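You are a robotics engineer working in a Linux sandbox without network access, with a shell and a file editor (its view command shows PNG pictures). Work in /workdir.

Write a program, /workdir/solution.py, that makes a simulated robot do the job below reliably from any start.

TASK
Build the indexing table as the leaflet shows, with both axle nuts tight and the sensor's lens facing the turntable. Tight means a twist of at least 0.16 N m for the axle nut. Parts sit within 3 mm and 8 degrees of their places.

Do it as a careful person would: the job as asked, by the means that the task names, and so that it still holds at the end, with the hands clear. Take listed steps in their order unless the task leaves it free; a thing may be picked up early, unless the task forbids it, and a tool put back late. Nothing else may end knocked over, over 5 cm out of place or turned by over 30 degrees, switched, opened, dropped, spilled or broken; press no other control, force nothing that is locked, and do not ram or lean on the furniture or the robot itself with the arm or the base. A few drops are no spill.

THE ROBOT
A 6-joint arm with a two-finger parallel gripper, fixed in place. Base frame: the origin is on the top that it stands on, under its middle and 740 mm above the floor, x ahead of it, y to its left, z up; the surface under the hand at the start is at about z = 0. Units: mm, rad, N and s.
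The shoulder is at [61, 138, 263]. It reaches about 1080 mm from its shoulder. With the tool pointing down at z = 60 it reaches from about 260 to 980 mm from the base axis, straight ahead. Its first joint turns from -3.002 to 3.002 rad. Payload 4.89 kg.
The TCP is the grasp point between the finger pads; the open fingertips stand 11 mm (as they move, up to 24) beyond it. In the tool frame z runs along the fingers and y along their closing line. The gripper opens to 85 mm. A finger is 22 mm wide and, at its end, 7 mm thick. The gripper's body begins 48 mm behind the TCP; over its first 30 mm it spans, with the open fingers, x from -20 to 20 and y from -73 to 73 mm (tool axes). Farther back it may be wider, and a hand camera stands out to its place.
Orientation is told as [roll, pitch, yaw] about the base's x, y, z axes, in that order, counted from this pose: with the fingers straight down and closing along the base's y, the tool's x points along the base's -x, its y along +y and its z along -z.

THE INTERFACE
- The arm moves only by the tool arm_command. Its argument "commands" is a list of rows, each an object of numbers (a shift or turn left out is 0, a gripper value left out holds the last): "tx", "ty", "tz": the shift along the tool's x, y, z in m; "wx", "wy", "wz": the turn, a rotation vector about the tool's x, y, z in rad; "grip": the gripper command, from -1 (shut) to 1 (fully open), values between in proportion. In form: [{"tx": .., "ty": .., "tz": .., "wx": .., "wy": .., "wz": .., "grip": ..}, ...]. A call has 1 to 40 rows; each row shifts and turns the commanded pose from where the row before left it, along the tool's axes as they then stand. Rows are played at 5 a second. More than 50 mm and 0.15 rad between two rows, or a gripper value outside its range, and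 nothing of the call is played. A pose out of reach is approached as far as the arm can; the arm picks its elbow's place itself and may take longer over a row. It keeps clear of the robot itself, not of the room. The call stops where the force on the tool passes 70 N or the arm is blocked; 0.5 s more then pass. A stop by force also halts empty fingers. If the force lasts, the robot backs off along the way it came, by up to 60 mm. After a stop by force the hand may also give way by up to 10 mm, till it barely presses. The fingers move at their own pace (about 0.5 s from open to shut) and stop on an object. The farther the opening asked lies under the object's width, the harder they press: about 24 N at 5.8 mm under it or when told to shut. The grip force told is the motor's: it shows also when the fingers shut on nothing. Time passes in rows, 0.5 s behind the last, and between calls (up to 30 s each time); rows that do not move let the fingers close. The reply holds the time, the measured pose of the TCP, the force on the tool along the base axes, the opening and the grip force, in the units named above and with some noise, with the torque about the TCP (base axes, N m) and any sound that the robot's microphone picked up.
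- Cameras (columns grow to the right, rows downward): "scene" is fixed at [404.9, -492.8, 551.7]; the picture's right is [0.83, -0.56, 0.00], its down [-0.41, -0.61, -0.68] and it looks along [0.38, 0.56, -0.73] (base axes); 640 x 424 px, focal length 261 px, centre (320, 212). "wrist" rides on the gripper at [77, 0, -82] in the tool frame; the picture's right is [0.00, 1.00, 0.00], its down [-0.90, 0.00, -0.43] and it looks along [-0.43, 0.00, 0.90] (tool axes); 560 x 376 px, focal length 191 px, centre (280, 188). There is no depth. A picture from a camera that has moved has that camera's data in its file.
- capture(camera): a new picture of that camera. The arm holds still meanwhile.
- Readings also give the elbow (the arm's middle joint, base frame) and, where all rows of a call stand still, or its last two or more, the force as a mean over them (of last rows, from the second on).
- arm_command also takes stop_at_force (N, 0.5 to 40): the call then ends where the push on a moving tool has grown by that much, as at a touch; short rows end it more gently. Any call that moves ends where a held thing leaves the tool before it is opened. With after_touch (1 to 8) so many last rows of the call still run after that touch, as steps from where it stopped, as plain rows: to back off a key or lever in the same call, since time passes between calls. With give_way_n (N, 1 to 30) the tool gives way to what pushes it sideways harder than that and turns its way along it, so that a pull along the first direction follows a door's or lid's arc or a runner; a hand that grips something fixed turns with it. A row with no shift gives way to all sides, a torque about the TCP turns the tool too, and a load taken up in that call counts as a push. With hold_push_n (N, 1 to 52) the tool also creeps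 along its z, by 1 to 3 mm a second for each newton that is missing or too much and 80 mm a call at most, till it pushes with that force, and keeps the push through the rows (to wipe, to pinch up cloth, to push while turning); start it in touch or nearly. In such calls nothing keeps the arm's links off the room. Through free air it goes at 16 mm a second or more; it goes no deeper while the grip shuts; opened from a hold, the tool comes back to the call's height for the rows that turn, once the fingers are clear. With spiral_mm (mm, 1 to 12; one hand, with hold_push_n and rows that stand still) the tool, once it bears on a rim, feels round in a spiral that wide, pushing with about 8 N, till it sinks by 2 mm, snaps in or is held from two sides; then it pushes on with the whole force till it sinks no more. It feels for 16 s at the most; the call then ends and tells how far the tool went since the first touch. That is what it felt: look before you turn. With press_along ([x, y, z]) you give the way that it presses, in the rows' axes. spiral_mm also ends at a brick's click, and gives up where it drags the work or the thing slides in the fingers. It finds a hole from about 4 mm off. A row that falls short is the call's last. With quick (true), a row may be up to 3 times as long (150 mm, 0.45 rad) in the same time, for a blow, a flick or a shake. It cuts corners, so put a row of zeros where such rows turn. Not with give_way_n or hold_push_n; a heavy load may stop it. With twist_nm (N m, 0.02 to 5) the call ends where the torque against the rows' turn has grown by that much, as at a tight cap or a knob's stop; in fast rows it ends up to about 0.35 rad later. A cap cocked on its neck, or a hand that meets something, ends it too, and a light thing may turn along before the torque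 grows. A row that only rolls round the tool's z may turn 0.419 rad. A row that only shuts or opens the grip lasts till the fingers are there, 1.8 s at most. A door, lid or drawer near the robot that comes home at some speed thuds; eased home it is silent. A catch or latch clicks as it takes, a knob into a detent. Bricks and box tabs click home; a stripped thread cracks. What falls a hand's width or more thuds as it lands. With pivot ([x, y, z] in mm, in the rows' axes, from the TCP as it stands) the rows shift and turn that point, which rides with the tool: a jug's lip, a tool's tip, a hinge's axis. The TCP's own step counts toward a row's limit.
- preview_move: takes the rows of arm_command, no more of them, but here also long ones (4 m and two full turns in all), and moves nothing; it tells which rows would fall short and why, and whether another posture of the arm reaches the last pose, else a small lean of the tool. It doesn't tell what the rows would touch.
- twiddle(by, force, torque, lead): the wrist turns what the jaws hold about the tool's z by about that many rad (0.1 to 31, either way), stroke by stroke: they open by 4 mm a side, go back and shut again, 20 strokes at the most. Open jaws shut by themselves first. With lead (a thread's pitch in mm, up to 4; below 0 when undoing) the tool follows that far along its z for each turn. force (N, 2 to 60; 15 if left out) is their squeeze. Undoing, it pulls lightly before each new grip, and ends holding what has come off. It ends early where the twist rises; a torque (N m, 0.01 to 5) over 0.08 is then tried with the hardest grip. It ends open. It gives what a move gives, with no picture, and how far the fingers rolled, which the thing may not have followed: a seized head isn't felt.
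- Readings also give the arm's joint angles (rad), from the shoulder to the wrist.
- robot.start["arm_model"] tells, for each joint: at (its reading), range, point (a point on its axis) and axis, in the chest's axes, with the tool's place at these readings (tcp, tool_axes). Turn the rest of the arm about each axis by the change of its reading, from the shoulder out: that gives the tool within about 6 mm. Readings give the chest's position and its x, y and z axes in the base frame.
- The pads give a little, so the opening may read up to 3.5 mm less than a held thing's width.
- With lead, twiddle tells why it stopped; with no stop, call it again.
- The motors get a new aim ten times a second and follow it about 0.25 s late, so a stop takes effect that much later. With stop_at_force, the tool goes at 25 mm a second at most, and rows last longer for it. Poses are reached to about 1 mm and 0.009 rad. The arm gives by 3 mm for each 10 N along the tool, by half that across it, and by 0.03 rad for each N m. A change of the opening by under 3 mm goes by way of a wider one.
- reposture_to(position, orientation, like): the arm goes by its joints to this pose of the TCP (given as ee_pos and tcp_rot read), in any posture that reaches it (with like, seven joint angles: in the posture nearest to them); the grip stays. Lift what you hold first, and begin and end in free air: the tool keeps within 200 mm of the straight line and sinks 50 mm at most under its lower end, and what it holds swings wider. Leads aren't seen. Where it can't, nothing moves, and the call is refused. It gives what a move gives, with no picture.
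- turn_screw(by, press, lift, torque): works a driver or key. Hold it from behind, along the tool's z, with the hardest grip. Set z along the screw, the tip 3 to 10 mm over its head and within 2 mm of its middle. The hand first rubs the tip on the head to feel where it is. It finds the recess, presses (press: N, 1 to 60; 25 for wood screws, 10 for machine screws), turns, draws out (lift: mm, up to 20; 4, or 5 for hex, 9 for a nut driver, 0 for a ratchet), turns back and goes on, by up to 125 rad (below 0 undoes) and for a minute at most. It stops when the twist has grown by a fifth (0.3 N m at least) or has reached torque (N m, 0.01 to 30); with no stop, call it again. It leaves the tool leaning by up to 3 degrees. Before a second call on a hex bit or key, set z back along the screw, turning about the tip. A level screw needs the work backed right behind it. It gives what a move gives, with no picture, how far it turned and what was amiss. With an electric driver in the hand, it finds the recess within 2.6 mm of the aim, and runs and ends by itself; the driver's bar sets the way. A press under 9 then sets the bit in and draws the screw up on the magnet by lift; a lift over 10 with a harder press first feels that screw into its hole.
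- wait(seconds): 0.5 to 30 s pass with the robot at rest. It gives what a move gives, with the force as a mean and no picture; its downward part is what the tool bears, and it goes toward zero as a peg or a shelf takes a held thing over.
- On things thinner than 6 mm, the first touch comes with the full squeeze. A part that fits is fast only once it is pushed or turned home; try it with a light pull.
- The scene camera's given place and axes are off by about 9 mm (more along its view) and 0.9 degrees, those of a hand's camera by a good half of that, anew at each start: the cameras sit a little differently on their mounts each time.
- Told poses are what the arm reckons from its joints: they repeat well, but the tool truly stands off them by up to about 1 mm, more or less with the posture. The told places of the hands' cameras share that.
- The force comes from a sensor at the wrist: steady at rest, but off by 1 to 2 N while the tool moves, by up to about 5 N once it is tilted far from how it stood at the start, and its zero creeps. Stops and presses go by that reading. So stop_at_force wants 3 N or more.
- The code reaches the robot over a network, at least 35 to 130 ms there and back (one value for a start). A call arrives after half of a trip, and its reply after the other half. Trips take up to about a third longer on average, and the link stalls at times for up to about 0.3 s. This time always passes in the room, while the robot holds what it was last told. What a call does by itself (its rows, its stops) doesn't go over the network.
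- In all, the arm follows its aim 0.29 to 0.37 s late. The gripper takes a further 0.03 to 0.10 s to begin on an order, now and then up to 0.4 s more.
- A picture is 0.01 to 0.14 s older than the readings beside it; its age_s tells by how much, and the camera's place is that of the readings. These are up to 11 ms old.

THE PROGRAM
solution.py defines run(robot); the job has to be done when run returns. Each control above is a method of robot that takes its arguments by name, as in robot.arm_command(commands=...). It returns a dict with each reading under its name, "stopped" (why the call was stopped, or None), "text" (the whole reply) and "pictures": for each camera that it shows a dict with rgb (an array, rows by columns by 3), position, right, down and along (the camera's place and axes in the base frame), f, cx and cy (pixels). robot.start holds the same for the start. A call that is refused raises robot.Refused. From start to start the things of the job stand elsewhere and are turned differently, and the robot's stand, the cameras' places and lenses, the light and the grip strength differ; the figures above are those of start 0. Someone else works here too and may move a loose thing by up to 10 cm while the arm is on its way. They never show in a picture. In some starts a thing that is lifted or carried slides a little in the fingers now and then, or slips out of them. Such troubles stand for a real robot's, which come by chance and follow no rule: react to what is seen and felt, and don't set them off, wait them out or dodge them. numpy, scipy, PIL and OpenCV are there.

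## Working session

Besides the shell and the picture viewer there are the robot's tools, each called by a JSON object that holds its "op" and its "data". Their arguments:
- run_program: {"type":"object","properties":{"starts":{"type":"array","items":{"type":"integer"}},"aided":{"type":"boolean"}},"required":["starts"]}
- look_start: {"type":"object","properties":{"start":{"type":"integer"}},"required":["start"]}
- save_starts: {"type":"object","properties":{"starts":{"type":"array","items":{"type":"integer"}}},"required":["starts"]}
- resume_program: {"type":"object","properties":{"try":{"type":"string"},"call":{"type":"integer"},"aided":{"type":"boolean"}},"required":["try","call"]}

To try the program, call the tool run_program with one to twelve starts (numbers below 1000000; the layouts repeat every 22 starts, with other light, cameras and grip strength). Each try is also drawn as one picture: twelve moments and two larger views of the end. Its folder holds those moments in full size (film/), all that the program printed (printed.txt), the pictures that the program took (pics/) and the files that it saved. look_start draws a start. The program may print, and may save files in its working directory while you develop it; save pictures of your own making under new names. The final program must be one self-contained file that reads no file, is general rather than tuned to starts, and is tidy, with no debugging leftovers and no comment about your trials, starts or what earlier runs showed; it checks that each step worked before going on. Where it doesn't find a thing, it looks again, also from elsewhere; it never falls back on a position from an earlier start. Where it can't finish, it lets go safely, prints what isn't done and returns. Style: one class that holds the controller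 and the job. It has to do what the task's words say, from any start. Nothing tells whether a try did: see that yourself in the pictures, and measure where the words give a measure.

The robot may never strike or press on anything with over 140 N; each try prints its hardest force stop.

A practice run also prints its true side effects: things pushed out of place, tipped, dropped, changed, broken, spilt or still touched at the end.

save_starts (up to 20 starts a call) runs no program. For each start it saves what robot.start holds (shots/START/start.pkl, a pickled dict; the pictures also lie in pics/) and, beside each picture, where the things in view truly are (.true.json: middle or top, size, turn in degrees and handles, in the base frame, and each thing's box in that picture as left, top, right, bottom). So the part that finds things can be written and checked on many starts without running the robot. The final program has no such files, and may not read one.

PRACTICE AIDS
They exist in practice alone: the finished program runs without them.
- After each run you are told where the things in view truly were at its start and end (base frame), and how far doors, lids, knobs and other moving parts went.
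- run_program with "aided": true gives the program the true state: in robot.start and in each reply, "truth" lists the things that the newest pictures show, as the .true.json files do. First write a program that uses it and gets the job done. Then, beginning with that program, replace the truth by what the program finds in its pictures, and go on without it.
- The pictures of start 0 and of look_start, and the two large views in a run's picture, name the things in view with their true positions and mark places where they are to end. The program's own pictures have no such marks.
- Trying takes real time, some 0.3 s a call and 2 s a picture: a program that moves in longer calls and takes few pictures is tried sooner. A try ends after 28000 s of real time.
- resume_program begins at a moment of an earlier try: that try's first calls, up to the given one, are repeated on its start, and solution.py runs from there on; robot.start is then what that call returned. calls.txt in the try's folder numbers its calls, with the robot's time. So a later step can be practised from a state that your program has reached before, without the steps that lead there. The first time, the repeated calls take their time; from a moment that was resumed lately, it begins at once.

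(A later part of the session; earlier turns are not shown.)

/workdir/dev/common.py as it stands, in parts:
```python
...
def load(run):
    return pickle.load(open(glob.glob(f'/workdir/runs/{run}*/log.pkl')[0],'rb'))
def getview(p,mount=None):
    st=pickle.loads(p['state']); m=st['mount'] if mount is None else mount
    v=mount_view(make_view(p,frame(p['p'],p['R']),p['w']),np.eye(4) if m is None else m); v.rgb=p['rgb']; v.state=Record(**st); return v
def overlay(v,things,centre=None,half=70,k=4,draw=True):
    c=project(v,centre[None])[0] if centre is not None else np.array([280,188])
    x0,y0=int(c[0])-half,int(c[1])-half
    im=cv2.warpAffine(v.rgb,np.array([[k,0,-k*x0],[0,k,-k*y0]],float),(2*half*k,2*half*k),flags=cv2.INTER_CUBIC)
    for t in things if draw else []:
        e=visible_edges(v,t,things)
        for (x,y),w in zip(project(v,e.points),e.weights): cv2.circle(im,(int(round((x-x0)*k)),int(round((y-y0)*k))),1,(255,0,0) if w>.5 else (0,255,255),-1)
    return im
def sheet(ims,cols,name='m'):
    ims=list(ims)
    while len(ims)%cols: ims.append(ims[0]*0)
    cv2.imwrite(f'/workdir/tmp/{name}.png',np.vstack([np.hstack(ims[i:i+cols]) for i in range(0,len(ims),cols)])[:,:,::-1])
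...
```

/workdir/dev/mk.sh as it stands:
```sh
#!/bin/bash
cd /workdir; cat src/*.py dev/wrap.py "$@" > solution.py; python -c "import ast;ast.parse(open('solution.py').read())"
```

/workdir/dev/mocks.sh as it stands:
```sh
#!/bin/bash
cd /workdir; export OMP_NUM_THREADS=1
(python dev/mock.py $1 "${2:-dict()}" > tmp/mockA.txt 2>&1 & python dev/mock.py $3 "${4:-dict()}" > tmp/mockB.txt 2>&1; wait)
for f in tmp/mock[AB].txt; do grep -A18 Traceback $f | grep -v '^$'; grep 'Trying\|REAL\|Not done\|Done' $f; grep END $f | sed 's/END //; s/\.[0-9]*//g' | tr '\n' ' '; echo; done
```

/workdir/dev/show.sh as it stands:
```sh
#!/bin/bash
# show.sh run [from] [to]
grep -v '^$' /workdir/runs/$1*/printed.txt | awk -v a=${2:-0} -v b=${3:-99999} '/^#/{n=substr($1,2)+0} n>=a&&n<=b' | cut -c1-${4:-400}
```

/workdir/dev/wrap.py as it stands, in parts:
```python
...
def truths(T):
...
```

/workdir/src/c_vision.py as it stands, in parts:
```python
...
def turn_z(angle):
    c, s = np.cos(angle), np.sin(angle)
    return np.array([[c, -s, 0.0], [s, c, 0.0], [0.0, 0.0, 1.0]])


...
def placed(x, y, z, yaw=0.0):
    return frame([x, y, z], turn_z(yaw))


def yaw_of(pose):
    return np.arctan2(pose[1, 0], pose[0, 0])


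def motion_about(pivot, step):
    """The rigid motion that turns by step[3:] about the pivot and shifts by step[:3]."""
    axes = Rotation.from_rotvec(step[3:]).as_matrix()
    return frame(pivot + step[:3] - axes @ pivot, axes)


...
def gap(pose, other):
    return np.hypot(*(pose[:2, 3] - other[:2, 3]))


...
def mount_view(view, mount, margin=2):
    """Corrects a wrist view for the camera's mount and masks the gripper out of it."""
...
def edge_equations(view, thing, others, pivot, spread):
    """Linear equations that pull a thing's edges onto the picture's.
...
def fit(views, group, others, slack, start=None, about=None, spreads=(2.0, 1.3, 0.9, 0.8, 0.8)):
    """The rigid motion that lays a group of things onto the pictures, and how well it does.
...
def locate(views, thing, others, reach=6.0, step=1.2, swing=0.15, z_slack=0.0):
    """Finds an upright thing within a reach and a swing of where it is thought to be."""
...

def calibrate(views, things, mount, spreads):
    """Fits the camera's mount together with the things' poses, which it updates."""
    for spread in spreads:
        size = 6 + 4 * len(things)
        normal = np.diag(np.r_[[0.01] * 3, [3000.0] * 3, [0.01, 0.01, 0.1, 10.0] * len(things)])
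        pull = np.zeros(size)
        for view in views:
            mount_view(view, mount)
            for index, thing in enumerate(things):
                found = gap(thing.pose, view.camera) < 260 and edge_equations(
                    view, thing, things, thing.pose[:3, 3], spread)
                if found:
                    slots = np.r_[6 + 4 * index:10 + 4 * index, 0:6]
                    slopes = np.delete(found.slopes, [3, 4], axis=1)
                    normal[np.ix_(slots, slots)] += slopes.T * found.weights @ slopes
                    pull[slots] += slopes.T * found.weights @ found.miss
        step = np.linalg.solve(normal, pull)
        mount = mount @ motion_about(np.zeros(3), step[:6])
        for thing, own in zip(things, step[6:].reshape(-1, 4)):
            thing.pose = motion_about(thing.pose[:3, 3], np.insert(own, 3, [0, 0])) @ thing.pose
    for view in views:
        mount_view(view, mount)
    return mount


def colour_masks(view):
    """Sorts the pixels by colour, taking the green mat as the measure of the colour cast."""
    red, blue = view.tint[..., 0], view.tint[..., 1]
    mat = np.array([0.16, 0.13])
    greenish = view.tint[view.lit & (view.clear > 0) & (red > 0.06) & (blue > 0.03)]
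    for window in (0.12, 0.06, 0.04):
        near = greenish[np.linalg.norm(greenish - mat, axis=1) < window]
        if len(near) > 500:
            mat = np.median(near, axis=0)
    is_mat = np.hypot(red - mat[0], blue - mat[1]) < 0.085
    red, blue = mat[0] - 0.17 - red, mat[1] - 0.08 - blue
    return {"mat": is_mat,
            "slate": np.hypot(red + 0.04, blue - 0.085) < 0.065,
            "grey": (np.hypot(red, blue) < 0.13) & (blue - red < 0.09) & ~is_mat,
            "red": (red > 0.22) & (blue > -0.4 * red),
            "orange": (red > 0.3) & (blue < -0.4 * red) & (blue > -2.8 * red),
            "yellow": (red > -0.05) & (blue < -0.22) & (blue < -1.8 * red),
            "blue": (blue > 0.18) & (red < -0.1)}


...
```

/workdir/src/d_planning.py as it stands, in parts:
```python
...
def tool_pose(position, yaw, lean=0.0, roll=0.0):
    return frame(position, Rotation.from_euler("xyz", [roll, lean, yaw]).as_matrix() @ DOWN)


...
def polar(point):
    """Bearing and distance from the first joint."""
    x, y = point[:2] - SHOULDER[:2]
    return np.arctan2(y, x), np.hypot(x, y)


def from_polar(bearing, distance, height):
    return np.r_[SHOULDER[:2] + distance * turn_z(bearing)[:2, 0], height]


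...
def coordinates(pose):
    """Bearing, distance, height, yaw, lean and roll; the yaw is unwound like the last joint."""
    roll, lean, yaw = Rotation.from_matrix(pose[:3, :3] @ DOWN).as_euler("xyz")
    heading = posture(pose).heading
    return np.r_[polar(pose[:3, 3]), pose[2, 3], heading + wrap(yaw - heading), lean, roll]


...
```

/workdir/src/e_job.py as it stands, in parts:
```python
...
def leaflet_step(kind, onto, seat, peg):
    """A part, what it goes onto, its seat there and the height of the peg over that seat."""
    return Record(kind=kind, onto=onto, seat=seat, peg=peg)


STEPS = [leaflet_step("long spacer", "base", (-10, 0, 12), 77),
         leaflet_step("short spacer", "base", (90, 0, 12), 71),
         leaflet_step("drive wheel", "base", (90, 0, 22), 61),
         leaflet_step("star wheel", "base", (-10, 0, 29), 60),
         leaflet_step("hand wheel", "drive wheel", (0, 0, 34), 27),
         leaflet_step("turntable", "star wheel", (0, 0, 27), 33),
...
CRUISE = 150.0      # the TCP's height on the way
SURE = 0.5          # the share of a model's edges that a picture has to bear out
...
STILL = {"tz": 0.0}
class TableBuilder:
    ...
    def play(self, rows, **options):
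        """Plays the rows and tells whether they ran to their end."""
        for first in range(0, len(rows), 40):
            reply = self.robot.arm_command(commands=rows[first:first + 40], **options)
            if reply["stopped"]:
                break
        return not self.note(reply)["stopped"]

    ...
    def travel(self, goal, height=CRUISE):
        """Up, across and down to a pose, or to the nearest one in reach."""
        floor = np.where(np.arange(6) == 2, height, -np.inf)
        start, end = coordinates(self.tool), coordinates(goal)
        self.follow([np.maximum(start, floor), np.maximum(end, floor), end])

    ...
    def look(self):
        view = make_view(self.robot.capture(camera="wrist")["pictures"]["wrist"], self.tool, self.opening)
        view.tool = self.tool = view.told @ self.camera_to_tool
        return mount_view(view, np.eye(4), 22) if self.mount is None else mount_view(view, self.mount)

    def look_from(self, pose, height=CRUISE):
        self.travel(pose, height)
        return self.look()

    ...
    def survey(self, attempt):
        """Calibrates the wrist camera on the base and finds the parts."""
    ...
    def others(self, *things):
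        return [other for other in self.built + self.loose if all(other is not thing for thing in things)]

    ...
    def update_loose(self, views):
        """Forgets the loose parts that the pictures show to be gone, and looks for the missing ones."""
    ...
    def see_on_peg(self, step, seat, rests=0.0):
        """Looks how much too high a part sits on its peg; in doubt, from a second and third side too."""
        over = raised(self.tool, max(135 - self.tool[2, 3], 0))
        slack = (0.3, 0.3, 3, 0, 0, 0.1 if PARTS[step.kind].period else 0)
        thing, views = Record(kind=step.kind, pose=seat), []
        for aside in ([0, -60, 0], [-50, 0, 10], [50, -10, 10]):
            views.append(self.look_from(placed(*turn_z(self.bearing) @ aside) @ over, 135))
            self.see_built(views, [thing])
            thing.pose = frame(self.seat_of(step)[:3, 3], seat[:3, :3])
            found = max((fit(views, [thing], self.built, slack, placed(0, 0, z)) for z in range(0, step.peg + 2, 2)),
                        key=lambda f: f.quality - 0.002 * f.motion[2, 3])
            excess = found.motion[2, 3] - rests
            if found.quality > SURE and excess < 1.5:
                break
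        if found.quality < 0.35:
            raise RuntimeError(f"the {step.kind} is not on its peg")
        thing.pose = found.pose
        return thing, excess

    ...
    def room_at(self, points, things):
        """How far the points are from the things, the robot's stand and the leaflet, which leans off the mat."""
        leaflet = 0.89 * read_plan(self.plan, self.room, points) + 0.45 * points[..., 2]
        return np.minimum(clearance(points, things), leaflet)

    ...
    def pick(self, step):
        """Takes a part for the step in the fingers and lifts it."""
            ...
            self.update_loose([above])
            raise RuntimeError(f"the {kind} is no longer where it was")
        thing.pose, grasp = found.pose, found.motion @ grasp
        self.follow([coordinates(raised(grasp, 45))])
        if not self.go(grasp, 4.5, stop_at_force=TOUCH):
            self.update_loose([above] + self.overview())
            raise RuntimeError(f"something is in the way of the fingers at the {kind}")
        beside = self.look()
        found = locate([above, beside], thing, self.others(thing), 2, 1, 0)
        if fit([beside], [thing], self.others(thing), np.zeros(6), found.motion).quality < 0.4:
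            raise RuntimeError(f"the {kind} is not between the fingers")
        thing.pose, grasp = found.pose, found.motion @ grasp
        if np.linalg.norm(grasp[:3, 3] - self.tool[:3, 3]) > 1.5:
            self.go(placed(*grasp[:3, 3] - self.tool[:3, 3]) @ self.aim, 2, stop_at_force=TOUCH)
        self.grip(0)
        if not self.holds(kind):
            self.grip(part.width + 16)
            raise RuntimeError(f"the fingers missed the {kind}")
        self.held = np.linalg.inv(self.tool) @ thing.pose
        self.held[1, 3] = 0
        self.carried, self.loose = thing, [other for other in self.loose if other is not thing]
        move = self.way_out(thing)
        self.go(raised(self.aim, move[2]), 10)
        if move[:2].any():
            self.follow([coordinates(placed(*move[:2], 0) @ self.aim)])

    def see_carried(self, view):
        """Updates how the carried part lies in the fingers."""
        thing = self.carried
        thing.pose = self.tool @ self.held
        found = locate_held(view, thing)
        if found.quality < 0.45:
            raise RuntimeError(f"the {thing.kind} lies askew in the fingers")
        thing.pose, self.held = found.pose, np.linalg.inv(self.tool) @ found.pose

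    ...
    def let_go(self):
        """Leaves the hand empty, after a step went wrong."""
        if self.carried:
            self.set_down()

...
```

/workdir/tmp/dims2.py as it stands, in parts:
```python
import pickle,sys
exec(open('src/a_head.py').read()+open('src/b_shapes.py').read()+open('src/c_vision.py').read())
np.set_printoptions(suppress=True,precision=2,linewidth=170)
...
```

```bash
cd /workdir; cat > tmp/a.py <<'E'
exec(open('/workdir/dev/common.py').read())
ims=[]
for run,kind,k in (('013_start3','nut',0),('013_start1','star wheel',0),('013_start4','short spacer',0),('014_start8','nest',3),('014_start12','nest',1),('013_start3','nest',2)):
    L=load(run); I=[i for i,p in enumerate(L) if p['name'].startswith('look<place') and pickle.loads(p['state'])['carried'].kind==kind]; i=I[k]
    va,vb,v=getview(L[i-2]),getview(L[i-1]),getview(L[i]); base=v.state.built[0]
    t0=Record(kind=kind,pose=vb.tool@v.state.held); t0.pose=placed(*t0.pose[:2,3],base.pose[2,3],yaw_of(t0.pose))
    held=np.linalg.inv(vb.tool)@locate([va,vb],t0,[],2,1,0).pose; held[1,3]=0
    t=Record(kind=kind,pose=v.tool@held); print(run,kind,L[i].get('age_s'),fit([v],[t],[],(1,1,0,0,0,0)).quality)
    v.rgb=np.clip(v.rgb*1.5,0,255).astype('uint8')
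    ims.append(overlay(v,[t],t.pose[:3,3]+[0,0,8],*((200,1) if 'star' in kind else (50,4))))
sheet(ims,3)
E
python tmp/a.py
```

```text
013_start3 nut 0.022 0.4942528735632184
013_start1 star wheel 0.097 0.5411973299958283
013_start4 short spacer 0.038 0.5207373271889402
014_start8 nest 0.028 0.5271411338962607
014_start12 nest 0.097 0.5238095238095237
013_start3 nest 0.03 0.5369047619047621
```

View /workdir/tmp/m.png

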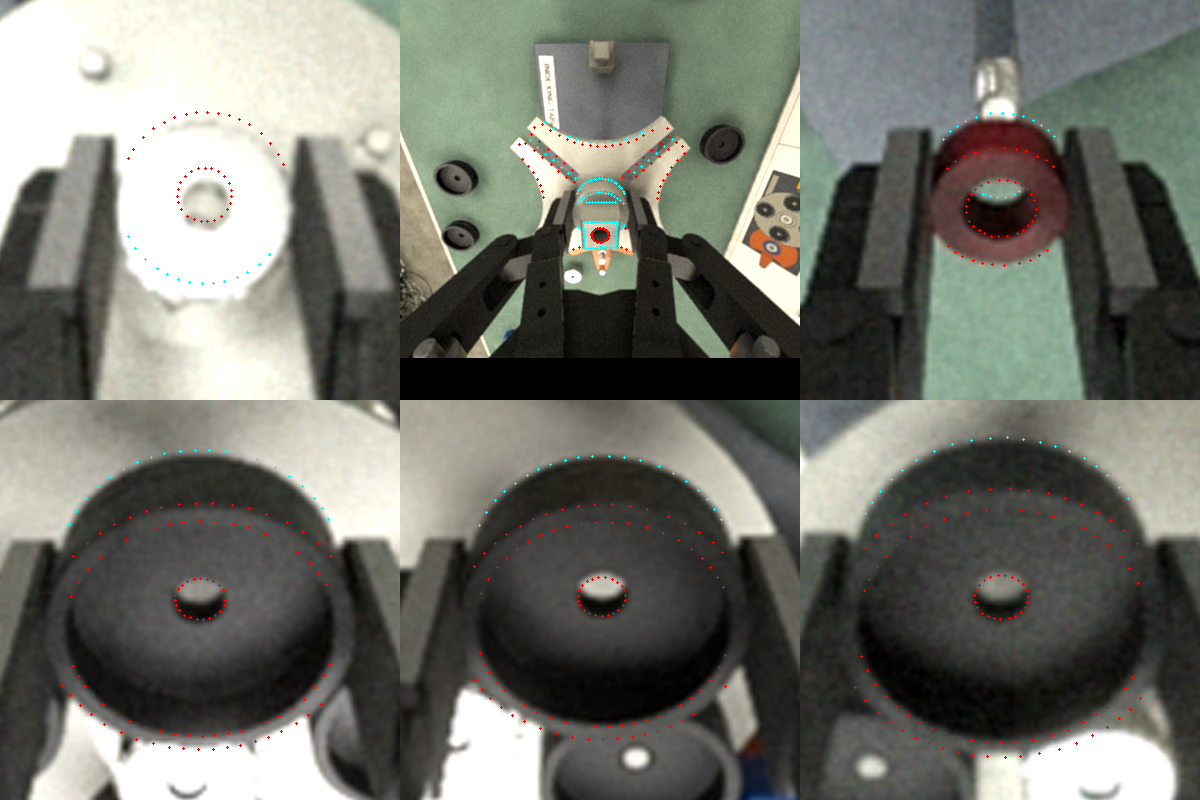

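```bash
cd /workdir; python - <<'E'
p='src/e_job.py'; s=open(p).read()
s=s.replace('''        self.held = np.linalg.inv(self.tool) @ thing.pose
        self.held[1, 3] = 0
''','''        found = locate([self.look()], thing, self.others(thing), 3, 1, 0)
        self.held = np.linalg.inv(self.tool) @ (found.pose if found.quality > SURE else thing.pose)
''')
s=s.replace("if found.quality < 0.45:\n            raise RuntimeError(f\"the {thing.kind} lies","if found.quality < 0.35:\n            raise RuntimeError(f\"the {thing.kind} lies")
open(p,'w').write(s)
E
cat > dev/x_drop.py <<'E'
def DEVMAIN(job):
    rng=np.random.default_rng(int(job.tool[0,3]*10)%1000)
    job.survey(0)
    for kind in ['long spacer','short spacer','nut','nest','hand wheel','nest','sensor','nut','nest','nest','turntable','star wheel','drive wheel']*2:
        step=[s for s in STEPS if s.kind==kind][0]; step=leaflet_step(kind,'base',(0,0,30),10)
        if not any(t.kind==kind for t in job.loose): continue
        try:
            job.pick(step)
        except RuntimeError as e: print('EXP pick fail',e); continue
        spots=np.array([[from_polar(job.bearing+side/d,d,5) for side in range(-260,261,20)] for d in range(400,820,20)])
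        room=job.room_at(spots,job.others()); spot=spots.reshape(-1,3)[room.argmax()]
        low=rng.random()<.4; z=job.tool[2,3]+10 if low else CRUISE
        way=turn_z(rng.uniform(0,6.28))[:,0]; run=(40 if low else 100)
        c=coordinates(job.tool); P=tool_pose([*spot[:2],z],polar(spot)[0]+c[3]-c[0],c[4],c[5])
        try:
            job.travel(placed(*-way*run)@P)
        except RuntimeError as e: print('EXP fail',e); job.let_go(); continue
        job.carried=None
        rows=job.rows([placed(*way*(run+40))@job.aim],42); rows[0 if low else 2]['grip']=(job.opening+6)/42.5-1
        job.play(rows+[STILL]*8); at=job.tool.copy()
        v=job.look_from(tool_pose([*spot[:2],220],polar(spot)[0],.3))
        T=[t for t in truths(job.robot.truth) if t.kind==kind and all(gap(t.pose,o.pose)>4 for o in job.loose)]
        print('EXP',kind,'LOW' if low else 'HIGH','room %.0f'%room.max(),[(t.tilt,'z%.0f'%t.pose[2,3],'off %.0f'%gap(t.pose,P)) for t in T])
        job.update_loose([v])
E
dev/mocks.sh 6 "{3:slide(0,0,6,0,.1,0),5:slide(0,0,6,0,0,0),13:slide(0,0,6,0,0,0)}" 12 "{1:slide(0,0,4,0,0,0),9:slide(0,0,7,0,0,0)}"; grep see_carried tmp/mock[AB].txt | cut -c1-140 | grep -- '-[3-9]\.[0-9 ]*\] dy'; dev/mk.sh dev/x_drop.py
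```

```text
Trying again: the star wheel is not between the fingers.
Trying again: the star wheel is not between the fingers.
Trying again: the star wheel is not between the fingers.
Trying again: the star wheel is not between the fingers.
Trying again: the star wheel is not between the fingers.
Not done: star wheel, hand wheel, turntable, nut, nut, nest, nest, nest, nest, sensor, because the star wheel is not between the fingers.
REAL 20.010087728500366 calls 110
base [0 0 0 y0 t0] short spacer [91 0 12 y-110 t0] long spacer [-9 0 12 y76 t0] drive wheel [91 -0 22 y-0 t0] star wheel [-297 -153 0 y39 t0] turntable [-282 81 0 y2 t0] hand wheel [344 -131 0 y-134 t0] nest [-121 -150 0 y36 t0] nest [-6 -213 0 y-34 t0] nest [170 -186 0 y115 t0] nest [91 -197 0 y159 t0] sensor [-34 130 0 y51 t0] nut [223 -94 0 y-134 t0] nut [223 127 0 y-85 t0] 
Done: the indexing table is built.
REAL 31.355406999588013 calls 275
base [0 0 0 y0 t0] short spacer [89 0 12 y-51 t0] long spacer [-10 0 12 y-172 t0] drive wheel [89 0 22 y-0 t0] star wheel [-9 0 29 y0 t0] turntable [-10 0 56 y-0 t0] hand wheel [90 0 56 y179 t0] nest [-9 50 62 y-0 t0] nest [-60 0 62 y-46 t0] nest [-10 -50 62 y82 t0] nest [40 -0 62 y-133 t0] sensor [-112 0 62 y-1 t0] nut [89 -0 71 y148 t0] nut [-10 -0 77 y170 t0] 
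tmp/mockA.txt:    FIT see_carried drive wheel q0.89 n83 [90.83 569.09 98.48 y89.8 t5.5] d[ 1.29 -1.89 -5.86] dy-0.1 
tmp/mockB.txt:    FIT see_carried long spacer q0.93 n41 [470.04 95.05 106.41 y15.0 t0.0] d[-0.   -0.02 -3.91] dy0.0 
tmp/mockB.txt:    FIT see_carried nut q0.89 n42 [569.65 94.65 95.98 y15.0 t0.0] d[ 0.01  0.01 -8.21] dy0.0 
```

```bash
cd /workdir; grep -m1 -B12 'Trying' tmp/mockA.txt | cut -c1-200; grep 'see_carried sensor' tmp/mockB.txt; dev/show.sh 014_start6 70 90 200 | grep -A0 'star wheel\|go<pick'
```

```text
#73 PIC 24 look<look_from<see_on_peg
    FIT see_built base q0.87 n115 [89.40 481.03 1.37 y89.8 t0.0] d[ 0.23 -0.16 -0.01] dy-0.0 
    PEG drive wheel h-0.80 [89.74 570.93 22.57 y89.9 t0.0] 
#74 t114 follow<travel<pick n16  p[248.3, 194.2, 125.0] r[-0.0, 0.18, 0.875] F[0, 0, 0] M0.0 w42.0 g0 
#75 t115 grip<pick<fit_part n2  p[248.3, 194.2, 125.0] r[-0.0, 0.18, 0.875] F[0, 0, 0] M0.0 w54.0 g0 
#76 PIC 25 look<pick<fit_part
    FIT pick star wheel q0.76 n133 [241.22 182.28 4.45 y39.1 t0.0] d[ 1.87 -2.52  0.  ] dy0.2 
#77 t116 follow<pick<fit_part n4  p[241.8, 183.0, 84.6] r[-0.0, 0.18, 0.879] F[0, 0, 0] M0.0 w54.0 g0 
#78 t120 go<pick<fit_part n13 {'stop_at_force': 7.0} p[241.8, 183.0, 39.6] r[-0.0, 0.18, 0.879] F[0, 0, 0] M0.0 w54.0 g0 
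#79 PIC 26 look<pick<fit_part
    FIT pick star wheel q0.43 n235 [240.82 181.87 4.45 y39.1 t0.0] d[-0.4  -0.41 -0.  ] dy-0.0 
    FIT pick star wheel q0.24 n102 [240.82 181.87 4.45 y39.1 t0.0] d[-0.4  -0.41 -0.  ] dy-0.0 
Trying again: the star wheel is not between the fingers.
    FIT see_carried sensor q0.69 n42 [367.52 94.87 98.66 y0.1 t0.0] d[ 0.   -0.   -0.05] dy0.1 
    FIT pick star wheel q0.89 n137 [241.74 182.44 1.23 y38.7 t0.0] d[ 1.62 -1.29  0.  ] dy-0.0 TRUE [242.00 183.00 0.00 y129.0 t0.0] 0
--
#80 t153 go<pick<fit_part n12 {'stop_at_force': 7.0} p[242.2, 182.6, 36.5] r[0.0, 0.178, 0.873] F[1.0, 0.1, 0.1] M-0.03 w53.9 g0.0 
--
    FIT pick star wheel q0.85 n245 [241.91 182.76 -1.18 y38.6 t0.0] d[ 0.17  0.33 -2.42] dy-0.0 TRUE [242.00 183.00 0.00 y129.0 t0.0] 0
    FIT pick star wheel q0.76 n107 [241.91 182.76 -1.18 y38.6 t0.0] d[ 0.17  0.33 -2.42] dy-0.0 TRUE [242.00 183.00 0.00 y129.0 t0.0] 0
#82 t154 go<pick<fit_part n4 {'stop_at_force': 7.0} p[242.9, 183.3, 34.3] r[0.0, 0.18, 0.873] F[0.3, -0.4, -0.7] M-0.04 w53.9 g0.0 
--
#84 t158 go<pick<fit_part n5  p[242.4, 183.1, 59.6] r[0.0, 0.183, 0.873] F[0.7, -0.2, -1.9] M-0.05 w38.1 g32.7 
--
    FIT see_carried star wheel q0.72 n99 [88.79 470.21 108.44 y89.6 t0.2] d[ 0.23 -0.24  0.12] dy0.1 TRUE [89.00 470.00 109.00 y180.0 t0.0] 0
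```

```bash
cd /workdir; python - <<'E'
p='src/c_vision.py'; s=open(p).read()
a=s.index('def calibrate'); b=s.index('def colour_masks')
s=s[:a]+'''def calibrate(views, things, mount, spreads):
    """Fits the camera's mount together with the poses of things that stand on one level, which it updates."""
    for spread in spreads:
        normal = np.diag(np.r_[[0.01] * 3, [3000.0] * 3, 0.1, [0.01, 0.01, 10.0] * len(things)])
        pull = np.zeros(len(normal))
        for view in views:
            mount_view(view, mount)
            for index, thing in enumerate(things):
                found = gap(thing.pose, view.camera) < 260 and edge_equations(
                    view, thing, things, thing.pose[:3, 3], spread)
                if found:
                    slots = np.r_[0:7, 7 + 3 * index:10 + 3 * index]
                    slopes = found.slopes[:, np.r_[6:12, 2, 0, 1, 5]]
                    normal[np.ix_(slots, slots)] += slopes.T * found.weights @ slopes
                    pull[slots] += slopes.T * found.weights @ found.miss
        step = np.linalg.solve(normal, pull)
        mount = mount @ motion_about(np.zeros(3), step[:6])
        for thing, (x, y, yaw) in zip(things, step[7:].reshape(-1, 3)):
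            thing.pose = motion_about(thing.pose[:3, 3], np.r_[x, y, step[6], 0, 0, yaw]) @ thing.pose
    for view in views:
        mount_view(view, mount)
    return mount


'''+s[b:]
open(p,'w').write(s)
E
dev/mocks.sh 6 "{3:slide(0,0,6,0,.1,0),5:slide(0,0,6,0,0,0),15:slide(0,0,6,0,0,0)}" 1 ""; grep MOUNT tmp/mock[AB].txt;  dev/mk.sh dev/x_drop.py
```

```text
Done: the indexing table is built.
REAL 31.616353511810303 calls 275
base [0 0 0 y0 t0] short spacer [91 0 12 y-109 t0] long spacer [-9 0 12 y76 t0] drive wheel [90 -0 22 y-0 t0] star wheel [-10 -0 29 y89 t0] turntable [-10 -0 56 y-0 t0] hand wheel [90 -0 56 y-90 t0] nest [-9 -51 62 y35 t0] nest [-59 -0 62 y-4 t0] nest [-9 49 62 y54 t0] nest [41 -0 62 y173 t0] sensor [-112 0 62 y-0 t0] nut [-9 -0 77 y-142 t0] nut [90 -0 71 y-108 t0] 
Trying again: the turntable is not between the fingers.
Trying again: the turntable is not between the fingers.
Trying again: the turntable is not between the fingers.
Trying again: the turntable is not between the fingers.
Trying again: the turntable is not between the fingers.
Not done: turntable, nut, nut, nest, nest, nest, nest, sensor, because the turntable is not between the fingers.
REAL 23.25784397125244 calls 144
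base [0 0 0 y0 t0] short spacer [91 -0 12 y38 t0] long spacer [-9 0 12 y-63 t0] drive wheel [90 0 22 y0 t0] star wheel [-10 0 29 y90 t0] turntable [-247 82 0 y18 t0] hand wheel [90 0 56 y-90 t0] nest [23 -193 0 y5 t0] nest [-23 149 0 y-77 t0] nest [119 -215 0 y-163 t0] nest [401 -4 0 y102 t0] sensor [136 -103 0 y155 t0] nut [309 -52 0 y22 t0] nut [200 -49 0 y-162 t0] 
tmp/mockA.txt:    MOUNT [ 3.16 -3.75  6.36] [ 0.53 -0.48  0.38] [88.85 480.16 1.23 y89.9 t0.0]
tmp/mockA.txt:    MOUNT [ 2.9  -3.59  6.21] [ 0.61 -0.38  0.3 ] [88.88 480.10 0.93 y90.0 t0.0]
tmp/mockB.txt:    MOUNT [ 2.96 -3.61  6.24] [ 0.54 -0.42  0.35] [104.84 480.16 1.46 y89.9 t0.0]
tmp/mockB.txt:    MOUNT [ 2.99 -3.52  5.99] [ 0.61 -0.42  0.33] [104.87 480.08 1.31 y90.0 t0.0]
```

```bash
cd /workdir; grep -m1 -B9 'Trying' tmp/mockB.txt | cut -c1-200; for d in runs/013_start[1234] runs/014*; do grep -v '^$' $d/printed.txt | grep -A1 'PIC.*look<pick' | grep 'FIT pick' | awk 'NR%2==0' | sed 's/.*n[0-9]* \[\S* \S* \(\S*\) .*/\1/' | head -13 | tr '\n' ' '; echo; done
```

```text
#108 t165 follow<travel<pick n14  p[21.8, 243.3, 125.0] r[0.0, 0.3, 1.688] F[0, 0, 0] M0.0 w52.0 g0 
#109 t166 grip<pick<fit_part n2  p[21.8, 243.3, 125.0] r[0.0, 0.3, 1.688] F[0, 0, 0] M0.0 w58.0 g0 
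#110 PIC 35 look<pick<fit_part
    FIT pick turntable q0.74 n176 [23.08 233.17 1.31 y18.2 t0.0] d[-0.15 -0.61  0.  ] dy0.2 
#111 t167 follow<pick<fit_part n4  p[22.9, 234.8, 78.6] r[0.0, 0.3, 1.692] F[0, 0, 0] M0.0 w58.0 g0 
#112 t170 go<pick<fit_part n12 {'stop_at_force': 7.0} p[22.9, 234.8, 33.6] r[0.0, 0.3, 1.692] F[0, 0, 0] M0.0 w58.0 g0 
#113 PIC 36 look<pick<fit_part
    FIT pick turntable q0.56 n345 [23.06 233.16 1.31 y18.2 t0.0] d[-0.02 -0.02 -0.  ] dy-0.1 
    FIT pick turntable q0.36 n168 [23.06 233.16 1.31 y18.2 t0.0] d[-0.02 -0.02 -0.  ] dy-0.1 
Trying again: the turntable is not between the fingers.
-2.27 -2.86 -1.14 -0.72 -1.83 -0.75 -1.75 -1.25 -2.23 -2.49 -1.79 -1.95 -2.13 
-1.54 -1.97 -1.15 -1.10 -0.54 -1.23 -0.90 -0.88 -1.17 -1.35 -1.86 -0.97 -1.40 
-1.62 -1.77 -0.73 -0.15 -0.63 -0.84 -0.03 -1.39 -2.03 -1.82 -1.38 -1.75 -1.56 
-1.82 -1.27 -0.90 -0.40 -0.66 -0.72 -1.04 -1.22 -1.33 -1.52 -1.07 -1.15 -2.18 
-2.38 -1.39 -2.30 -1.05 -0.97 -0.45 -1.59 -1.84 -1.48 -1.53 -2.04 -1.91 -1.48 
-3.34 -0.73 -1.36 -0.77 0.32 -1.74 -0.45 -0.76 -1.75 -0.69 -0.89 -0.92 -0.21 
-2.34 -2.89 -0.76 -1.45 -0.94 -1.67 -1.99 -1.58 -1.42 -2.45 -1.61 -1.85 -2.40 
-1.80 -1.99 -0.47 -0.89 2.39 -1.14 -0.31 -0.81 -1.45 -1.10 -1.43 -0.97 -1.33 
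-1.97 -1.32 -0.83 -1.18 -0.82 -1.18 -0.68 -0.82 -1.39 -1.11 -1.13 -1.01 -2.72 
-2.14 -1.71 -1.13 -0.48 -1.48 -1.14 -1.13 -0.95 -1.57 -1.60 -1.50 -1.58 -2.06 
-1.81 -1.74 -0.82 -0.75 -0.55 -0.99 -0.92 -1.32 -1.36 -1.75 -1.26 -1.44 -1.01 
-2.04 -2.07 -2.91 -0.96 -1.19 -0.43 -1.36 -0.98 -1.03 -1.42 -1.64 -0.96 -1.75 
```

```bash
cd /workdir; sed -i 's/found = locate(\[above, beside\], thing, self.others(thing), 2, 1, 0)/found = locate([above, beside], thing, self.others(thing), 2, 1, 0, z_slack=part.outer \/ 70)/' src/e_job.py; dev/mocks.sh 7 "" 1 ""; dev/mk.sh dev/x_drop.py
```

```text
Done: the indexing table is built.
REAL 27.43553853034973 calls 276
base [0 0 0 y0 t0] short spacer [90 -0 12 y-173 t0] long spacer [-9 0 12 y35 t0] drive wheel [90 -0 22 y-0 t0] star wheel [-9 0 29 y-0 t0] turntable [-10 0 56 y0 t0] hand wheel [90 -0 56 y-0 t0] nest [-9 -50 62 y163 t0] nest [-10 49 62 y34 t0] nest [40 0 62 y34 t0] nest [-60 -0 62 y-5 t0] sensor [-111 0 62 y-0 t0] nut [90 -0 71 y-20 t0] nut [-9 -0 77 y-2 t0] 
Done: the indexing table is built.
REAL 26.829183101654053 calls 274
base [0 0 0 y0 t0] short spacer [91 0 12 y38 t0] long spacer [-9 0 12 y-63 t0] drive wheel [90 0 22 y0 t0] star wheel [-10 0 29 y90 t0] turntable [-10 0 56 y0 t0] hand wheel [90 0 56 y-90 t0] nest [-9 -50 62 y-25 t0] nest [40 -0 62 y-46 t0] nest [-60 -0 62 y-147 t0] nest [-10 49 62 y27 t0] sensor [-112 -0 62 y-0 t0] nut [90 -0 71 y13 t0] nut [-9 -0 77 y174 t0] 
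```

{"op": "run_program", "data": {"starts": [0,3,4,7], "aided": true}}

```text
start 0: the program ran to its end; ended at 492 s after 285 calls; force stops 1, the hardest at 70 N; side effects: none; picture: runs/015_start0/film.png
truly, at the start (base frame, mm): indexer base middle [495.0, 74.0, 45.0], turned 1.0 degrees; short spacer middle [752.0, 1.0, 5.0], turned 55.0 degrees; long spacer middle [654.0, -58.0, 9.0], turned 27.0 degrees; drive wheel middle [802.0, 101.0, 24.0], turned -4.0 degrees; star wheel middle [207.0, -80.0, 23.0], turned 26.0 degrees; turntable middle [234.0, 122.0, 10.0], turned 17.0 degrees; hand wheel middle [896.0, -47.0, 7.0], turned 68.0 degrees; workpiece nest middle [448.0, -105.0, 8.0], turned -10.0 degrees; workpiece nest middle [333.0, -53.0, 8.0], turned -176.0 degrees; workpiece nest middle [752.0, -103.0, 8.0], turned -170.0 degrees; workpiece nest middle [526.0, -99.0, 8.0], turned -159.0 degrees; optical sensor middle [364.0, 198.0, 14.0], turned -31.0 degrees; axle nut middle [641.0, -152.0, 7.0], turned 38.0 degrees; axle nut middle [686.0, 14.0, 7.0], turned -105.0 degrees; leaflet middle [432.0, 352.0, 133.0], turned -1.0 degrees
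truly, at the end (base frame, mm): indexer base middle [495.0, 74.0, 45.0], turned 1.0 degrees; long spacer middle [436.0, -58.0, 23.0], turned 15.0 degrees; drive wheel middle [839.0, 190.0, 28.0], turned -7.0 degrees; star wheel middle [466.0, -71.0, 32.0], turned 35.0 degrees; turntable middle [591.0, -109.0, 20.0], turned 4.0 degrees; hand wheel middle [830.0, 65.0, 7.0], turned 63.0 degrees; workpiece nest middle [658.0, -136.0, 8.0], turned -12.0 degrees; workpiece nest middle [859.0, -33.0, 8.0], turned -165.0 degrees; workpiece nest middle [752.0, -103.0, 8.0], turned -170.0 degrees; workpiece nest middle [772.0, 139.0, 17.0], turned -133.0 degrees; optical sensor middle [903.0, -148.0, 12.0], turned -108.0 degrees; axle nut middle [721.0, 128.0, 7.0], turned -72.0 degrees; leaflet middle [432.0, 352.0, 133.0], turned -1.0 degrees

start 3: the program ran to its end; ended at 578 s after 342 calls; force stops 0; side effects: none; picture: runs/015_start3/film.png
truly, at the start (base frame, mm): indexer base middle [192.0, 489.0, 45.0], turned 91.0 degrees; short spacer middle [301.0, 318.0, 5.0], turned -163.0 degrees; long spacer middle [359.0, 631.0, 9.0], turned 41.0 degrees; drive wheel middle [73.0, 755.0, 24.0], turned 96.0 degrees; star wheel middle [359.0, 189.0, 23.0], turned 108.0 degrees; turntable middle [141.0, 235.0, 10.0], turned 106.0 degrees; hand wheel middle [190.0, 903.0, 7.0], turned -73.0 degrees; workpiece nest middle [367.0, 457.0, 8.0], turned -110.0 degrees; workpiece nest middle [310.0, 718.0, 8.0], turned 12.0 degrees; workpiece nest middle [187.0, 701.0, 8.0], turned 158.0 degrees; workpiece nest middle [376.0, 309.0, 8.0], turned 172.0 degrees; optical sensor middle [60.0, 550.0, 14.0], turned 112.0 degrees; axle nut middle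 [331.0, 919.0, 7.0], turned -78.0 degrees; axle nut middle [443.0, 786.0, 7.0], turned 99.0 degrees; leaflet middle [-108.0, 383.0, 133.0], turned 93.0 degrees
truly, at the end (base frame, mm): indexer base middle [192.0, 489.0, 45.0], turned 91.0 degrees; drive wheel middle [336.0, 303.0, 33.0], turned 45.0 degrees; star wheel middle [342.0, 190.0, 23.0], turned 115.0 degrees; turntable middle [317.0, 456.0, 17.0], turned 90.0 degrees; hand wheel middle [261.0, 733.0, 7.0], turned -174.0 degrees; workpiece nest middle [210.0, 737.0, 8.0], turned -87.0 degrees; workpiece nest middle [319.0, 598.0, 8.0], turned 136.0 degrees; workpiece nest middle [384.0, 283.0, 8.0], turned 176.0 degrees; optical sensor middle [43.0, 707.0, 14.0], turned 117.0 degrees; axle nut middle [279.0, 775.0, 7.0], turned -73.0 degrees

start 4: the program ran to its end; ended at 534 s after 308 calls; force stops 0; side effects: none; picture: runs/015_start4/film.png
truly, at the start (base frame, mm): indexer base middle [218.0, 498.0, 45.0], turned 87.0 degrees; short spacer middle [416.0, 687.0, 5.0], turned -168.0 degrees; long spacer middle [249.0, 668.0, 9.0], turned -32.0 degrees; drive wheel middle [119.0, 835.0, 24.0], turned 16.0 degrees; star wheel middle [335.0, 219.0, 23.0], turned 101.0 degrees; turntable middle [129.0, 226.0, 10.0], turned 111.0 degrees; hand wheel middle [326.0, 775.0, 7.0], turned -142.0 degrees; workpiece nest middle [402.0, 447.0, 8.0], turned -99.0 degrees; workpiece nest middle [351.0, 542.0, 8.0], turned -168.0 degrees; workpiece nest middle [101.0, 687.0, 8.0], turned -179.0 degrees; workpiece nest middle [431.0, 527.0, 8.0], turned -141.0 degrees; optical sensor middle [65.0, 445.0, 14.0], turned -86.0 degrees; axle nut middle [289.0, 892.0, 7.0],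 turned -8.0 degrees; axle nut middle [339.0, 611.0, 7.0], turned 40.0 degrees
truly, at the end (base frame, mm): indexer base middle [218.0, 498.0, 45.0], turned 87.0 degrees; short spacer middle [373.0, 711.0, 5.0], turned 135.0 degrees; long spacer middle [179.0, 799.0, 9.0], turned -25.0 degrees; drive wheel middle [386.0, 650.0, 25.0], turned -2.0 degrees; star wheel middle [77.0, 715.0, 37.0], turned 146.0 degrees; turntable middle [95.0, 494.0, 17.0], turned 124.0 degrees; hand wheel middle [393.0, 438.0, 7.0], turned 161.0 degrees; workpiece nest middle [78.0, 795.0, 15.0], turned -60.0 degrees; workpiece nest middle [382.0, 341.0, 8.0], turned -173.0 degrees; workpiece nest middle [101.0, 687.0, 8.0], turned -179.0 degrees; workpiece nest middle [431.0, 527.0, 8.0], turned -141.0 degrees; optical sensor middle [168.0, 737.0, 14.0], turned -102.0 degrees; axle nut middle [289.0, 892.0, 7.0], turned -8.0 degrees; axle nut middle [286.0, 745.0, 7.0], turned 25.0 degrees

start 7: the program ran to its end; ended at 526 s after 305 calls; force stops 0; side effects: ix nut0 was dropped, not set down; ix nut1 was dropped, not set down; ix star was dropped, not set down; picture: runs/015_start7/film.png
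truly, at the start (base frame, mm): indexer base middle [480.0, 95.0, 45.0], turned 0.0 degrees; short spacer middle [769.0, -28.0, 5.0], turned -129.0 degrees; long spacer middle [677.0, 237.0, 9.0], turned 50.0 degrees; drive wheel middle [815.0, 110.0, 24.0], turned -30.0 degrees; star wheel middle [218.0, -37.0, 23.0], turned -11.0 degrees; turntable middle [230.0, 160.0, 10.0], turned 25.0 degrees; hand wheel middle [762.0, -92.0, 7.0], turned -38.0 degrees; workpiece nest middle [590.0, -33.0, 8.0], turned -167.0 degrees; workpiece nest middle [425.0, -56.0, 8.0], turned 64.0 degrees; workpiece nest middle [506.0, -42.0, 8.0], turned 4.0 degrees; workpiece nest middle [517.0, -117.0, 8.0], turned -36.0 degrees; optical sensor middle [662.0, 144.0, 14.0], turned -154.0 degrees; axle nut middle [825.0, -11.0, 7.0], turned -12.0 degrees; axle nut middle [664.0, -17.0, 7.0], turned 6.0 degrees
truly, at the end (base frame, mm): indexer base middle [480.0, 95.0, 45.0], turned 0.0 degrees; short spacer middle [672.0, 243.0, 5.0], turned -177.0 degrees; long spacer middle [671.0, -43.0, 32.0], turned 31.0 degrees; drive wheel middle [889.0, 97.0, 24.0], turned -31.0 degrees; star wheel middle [458.0, -8.0, 31.0], turned 4.0 degrees; turntable middle [671.0, -74.0, 22.0], turned -13.0 degrees; hand wheel middle [744.0, -39.0, 7.0], turned -29.0 degrees; workpiece nest middle [580.0, -33.0, 8.0], turned -159.0 degrees; workpiece nest middle [634.0, -30.0, 8.0], turned 80.0 degrees; workpiece nest middle [813.0, 228.0, 8.0], turned 27.0 degrees; workpiece nest middle [706.0, 153.0, 8.0], turned -2.0 degrees; optical sensor middle [578.0, -32.0, 22.0], turned 140.0 degrees; axle nut middle [797.0, -33.0, 7.0], turned -13.0 degrees; axle nut middle [681.0, -1.0, 7.0], turned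 -39.0 degrees
```

```bash
cd /workdir; cat runs/015*/printed.txt | grep '^EXP' | grep -v fail | sed "s/EXP //; s/['(),]//g; s/room /r/; s/off /o/" | sort | awk '{k=$1; if($2!="LOW"&&$2!="HIGH"){k=k" "$2;$2=""};$1=""; split($0,a," "); key=k" "a[1]; sub(/ *(LOW|HIGH) */,""); r[key]=r[key]" "$0} END{for(k in r)print k":"r[k]}' | sort; grep -h 'EXP.*fail' runs/015*/printed.txt | sort | uniq -c; grep -B6 -m1 'passe\|70 N' runs/015_start0/printed.txt | cut -c1-230
```

```text
drive wheel HIGH: r116 [9 z-8 o18] r140 [0 z0 o27] r85 [15 z-11 o33]
drive wheel LOW: r102 [0 z0 o29] r114 [0 z0 o33] r62 [0 z0 o41] r73 [3 z-1 o44]
hand wheel HIGH: r67 [0 z0 o25] r69 [0 z0 o20] r70 [0 z0 o32] r97 [90 z-6 o19]
hand wheel LOW: r76 [0 z0 o37]
long spacer HIGH: r71 [0 z0 o20] r72 [0 z0 o8]
long spacer LOW: r67 [0 z0 o7] r83 [10 z21 o38] r87 [0 z0 o40] r96 [0 z0 o40]
nest HIGH: r101 [0 z0 o7] r65 [0 z0 o26] r67 [0 z0 o45] r70 [0 z0 o20 0 z0 off 125] r70 [0 z0 o32 0 z0 off 504] r70 [0 z0 o6 0 z0 off 178] r73 [0 z0 o28 0 z0 off 277] r73 [18 z-2 o529 0 z0 off 20 0 z0 off 427] r73 [18 z-2 o529 0 z0 off 23 0 z0 off 427] r76 [0 z0 o20] r83 [0 z0 o55 57 z-3 off 33] r87 [0 z0 o150 0 z0 off 110 0 z0 off 30] r87 [0 z0 o213 0 z0 off 183 0 z0 off 14] r88 [0 z0 o28 0 z0 off 194] r88 [0 z0 o32] r89 [0 z0 o108 0 z0 off 23 0 z0 off 321] r89 [0 z0 o108 0 z0 off 35 0 z0 off 321] r92 [18 z-2 o5 0 z0 off 115]
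nest LOW: r63 [0 z0 o36 0 z0 off 284] r66 [57 z-3 o183 0 z0 off 39] r67 [0 z0 o14] r67 [0 z0 o35] r74 [0 z0 o32] r87 [0 z0 o213 0 z0 off 183 0 z0 off 39] r88 [0 z0 o40 0 z0 off 194] r88 [0 z0 o40] r94 [0 z0 o162 0 z0 off 36] r94 [0 z0 o38] r94 [0 z0 o39] r97 [0 z0 o355 23 z-1 off 62]
nut HIGH: r107 [0 z0 o22 180 z0 off 101] r69 [180 z0 o62] r72 [0 z0 o18] r74 [0 z0 o18] r74 [180 z0 o258] r76 [180 z0 o258] r97 [0 z0 o84]
nut LOW: r76 [0 z0 o44] r83 [180 z0 o74] r84 [0 z0 o30]
sensor HIGH: r64 [0 z0 o16] r71 [0 z0 o25] r81 [0 z0 o37]
sensor LOW: r62 [90 z0 o59] r64 [0 z0 o38] r80 [0 z0 o38] r83 [71 z3 o53]
short spacer HIGH: r70 [180 z0 o18] r70 [180 z0 o18] r79 [180 z0 o60] r95 [180 z0 o55]
short spacer LOW: r67 [0 z0 o37] r78 [0 z0 o43]
star wheel HIGH: r65 [7 z0 o32] r66 [14 z0 o32] r94 [25 z0 o45]
star wheel LOW: r85 [10 z0 o29]
turntable HIGH: r60 [5 z-3 o27]
turntable LOW: r65 [10 z-3 o17] r65 [13 z-3 o23] r68 [0 z0 o4] r86 [5 z0 o40]
      1 EXP fail the arm did not get to its goal
      1 EXP pick fail something is in the way of the fingers at the hand wheel
      1 EXP pick fail the drive wheel is no longer where it was
      1 EXP pick fail the hand wheel is no longer where it was
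      1 EXP pick fail the hand wheel is not between the fingers
      1 EXP pick fail the long spacer is not between the fingers
      2 EXP pick fail the nest is no longer where it was
      1 EXP pick fail the nut is no longer where it was
      5 EXP pick fail the nut is not between the fingers
      1 EXP pick fail the sensor is no longer where it was
      1 EXP pick fail the short spacer is not between the fingers
      3 EXP pick fail the star wheel is no longer where it was
      3 EXP pick fail the turntable is no longer where it was
    FIT pick long spacer q0.91 n107 [688.61 197.38 -0.54 y-0.0 t0.0] d[ 0.05 -0.06 -0.05] dy0.0 TRUE [689.00 198.00 0.00 y45.0 t0.0] 0
    FIT pick long spacer q0.84 n54 [688.61 197.38 -0.54 y-0.0 t0.0] d[ 0.05 -0.06 -0.05] dy0.0 TRUE [689.00 198.00 0.00 y45.0 t0.0] 0
#192 t331 grip<pick<DEVMAIN n2  p[688.7, 197.2, 31.5] r[0.0, 0.0, -0.002] F[0.4, -0.6, 1.1] M0.0 w21.9 g23.6 
#193 PIC 62 look<pick<DEVMAIN
    FIT pick long spacer q0.91 n39 [688.55 196.74 -0.54 y-0.0 t0.0] d[-0.05 -0.63  0.  ] dy0.0 TRUE [689.00 198.00 0.00 y45.0 t0.0] 0
#194 t333 go<pick<DEVMAIN n5  p[688.3, 197.1, 56.5] r[0.0, 0.0, -0.002] F[0.1, 0.1, -0.3] M-0.02 w21.9 g23.8 
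#195 t337 follow<travel<DEVMAIN n17  p[436.9, -64.9, 86.6] r[0.0, 0.0, -0.55] F[0.2, 0.3, 0.1] M0.02 w21.9 g23.9 stopped in row 17: the force on the tool passed its limit at 70 N (the
```

```bash
cd /workdir; dev/mk.sh
```

```text
(no output)
```

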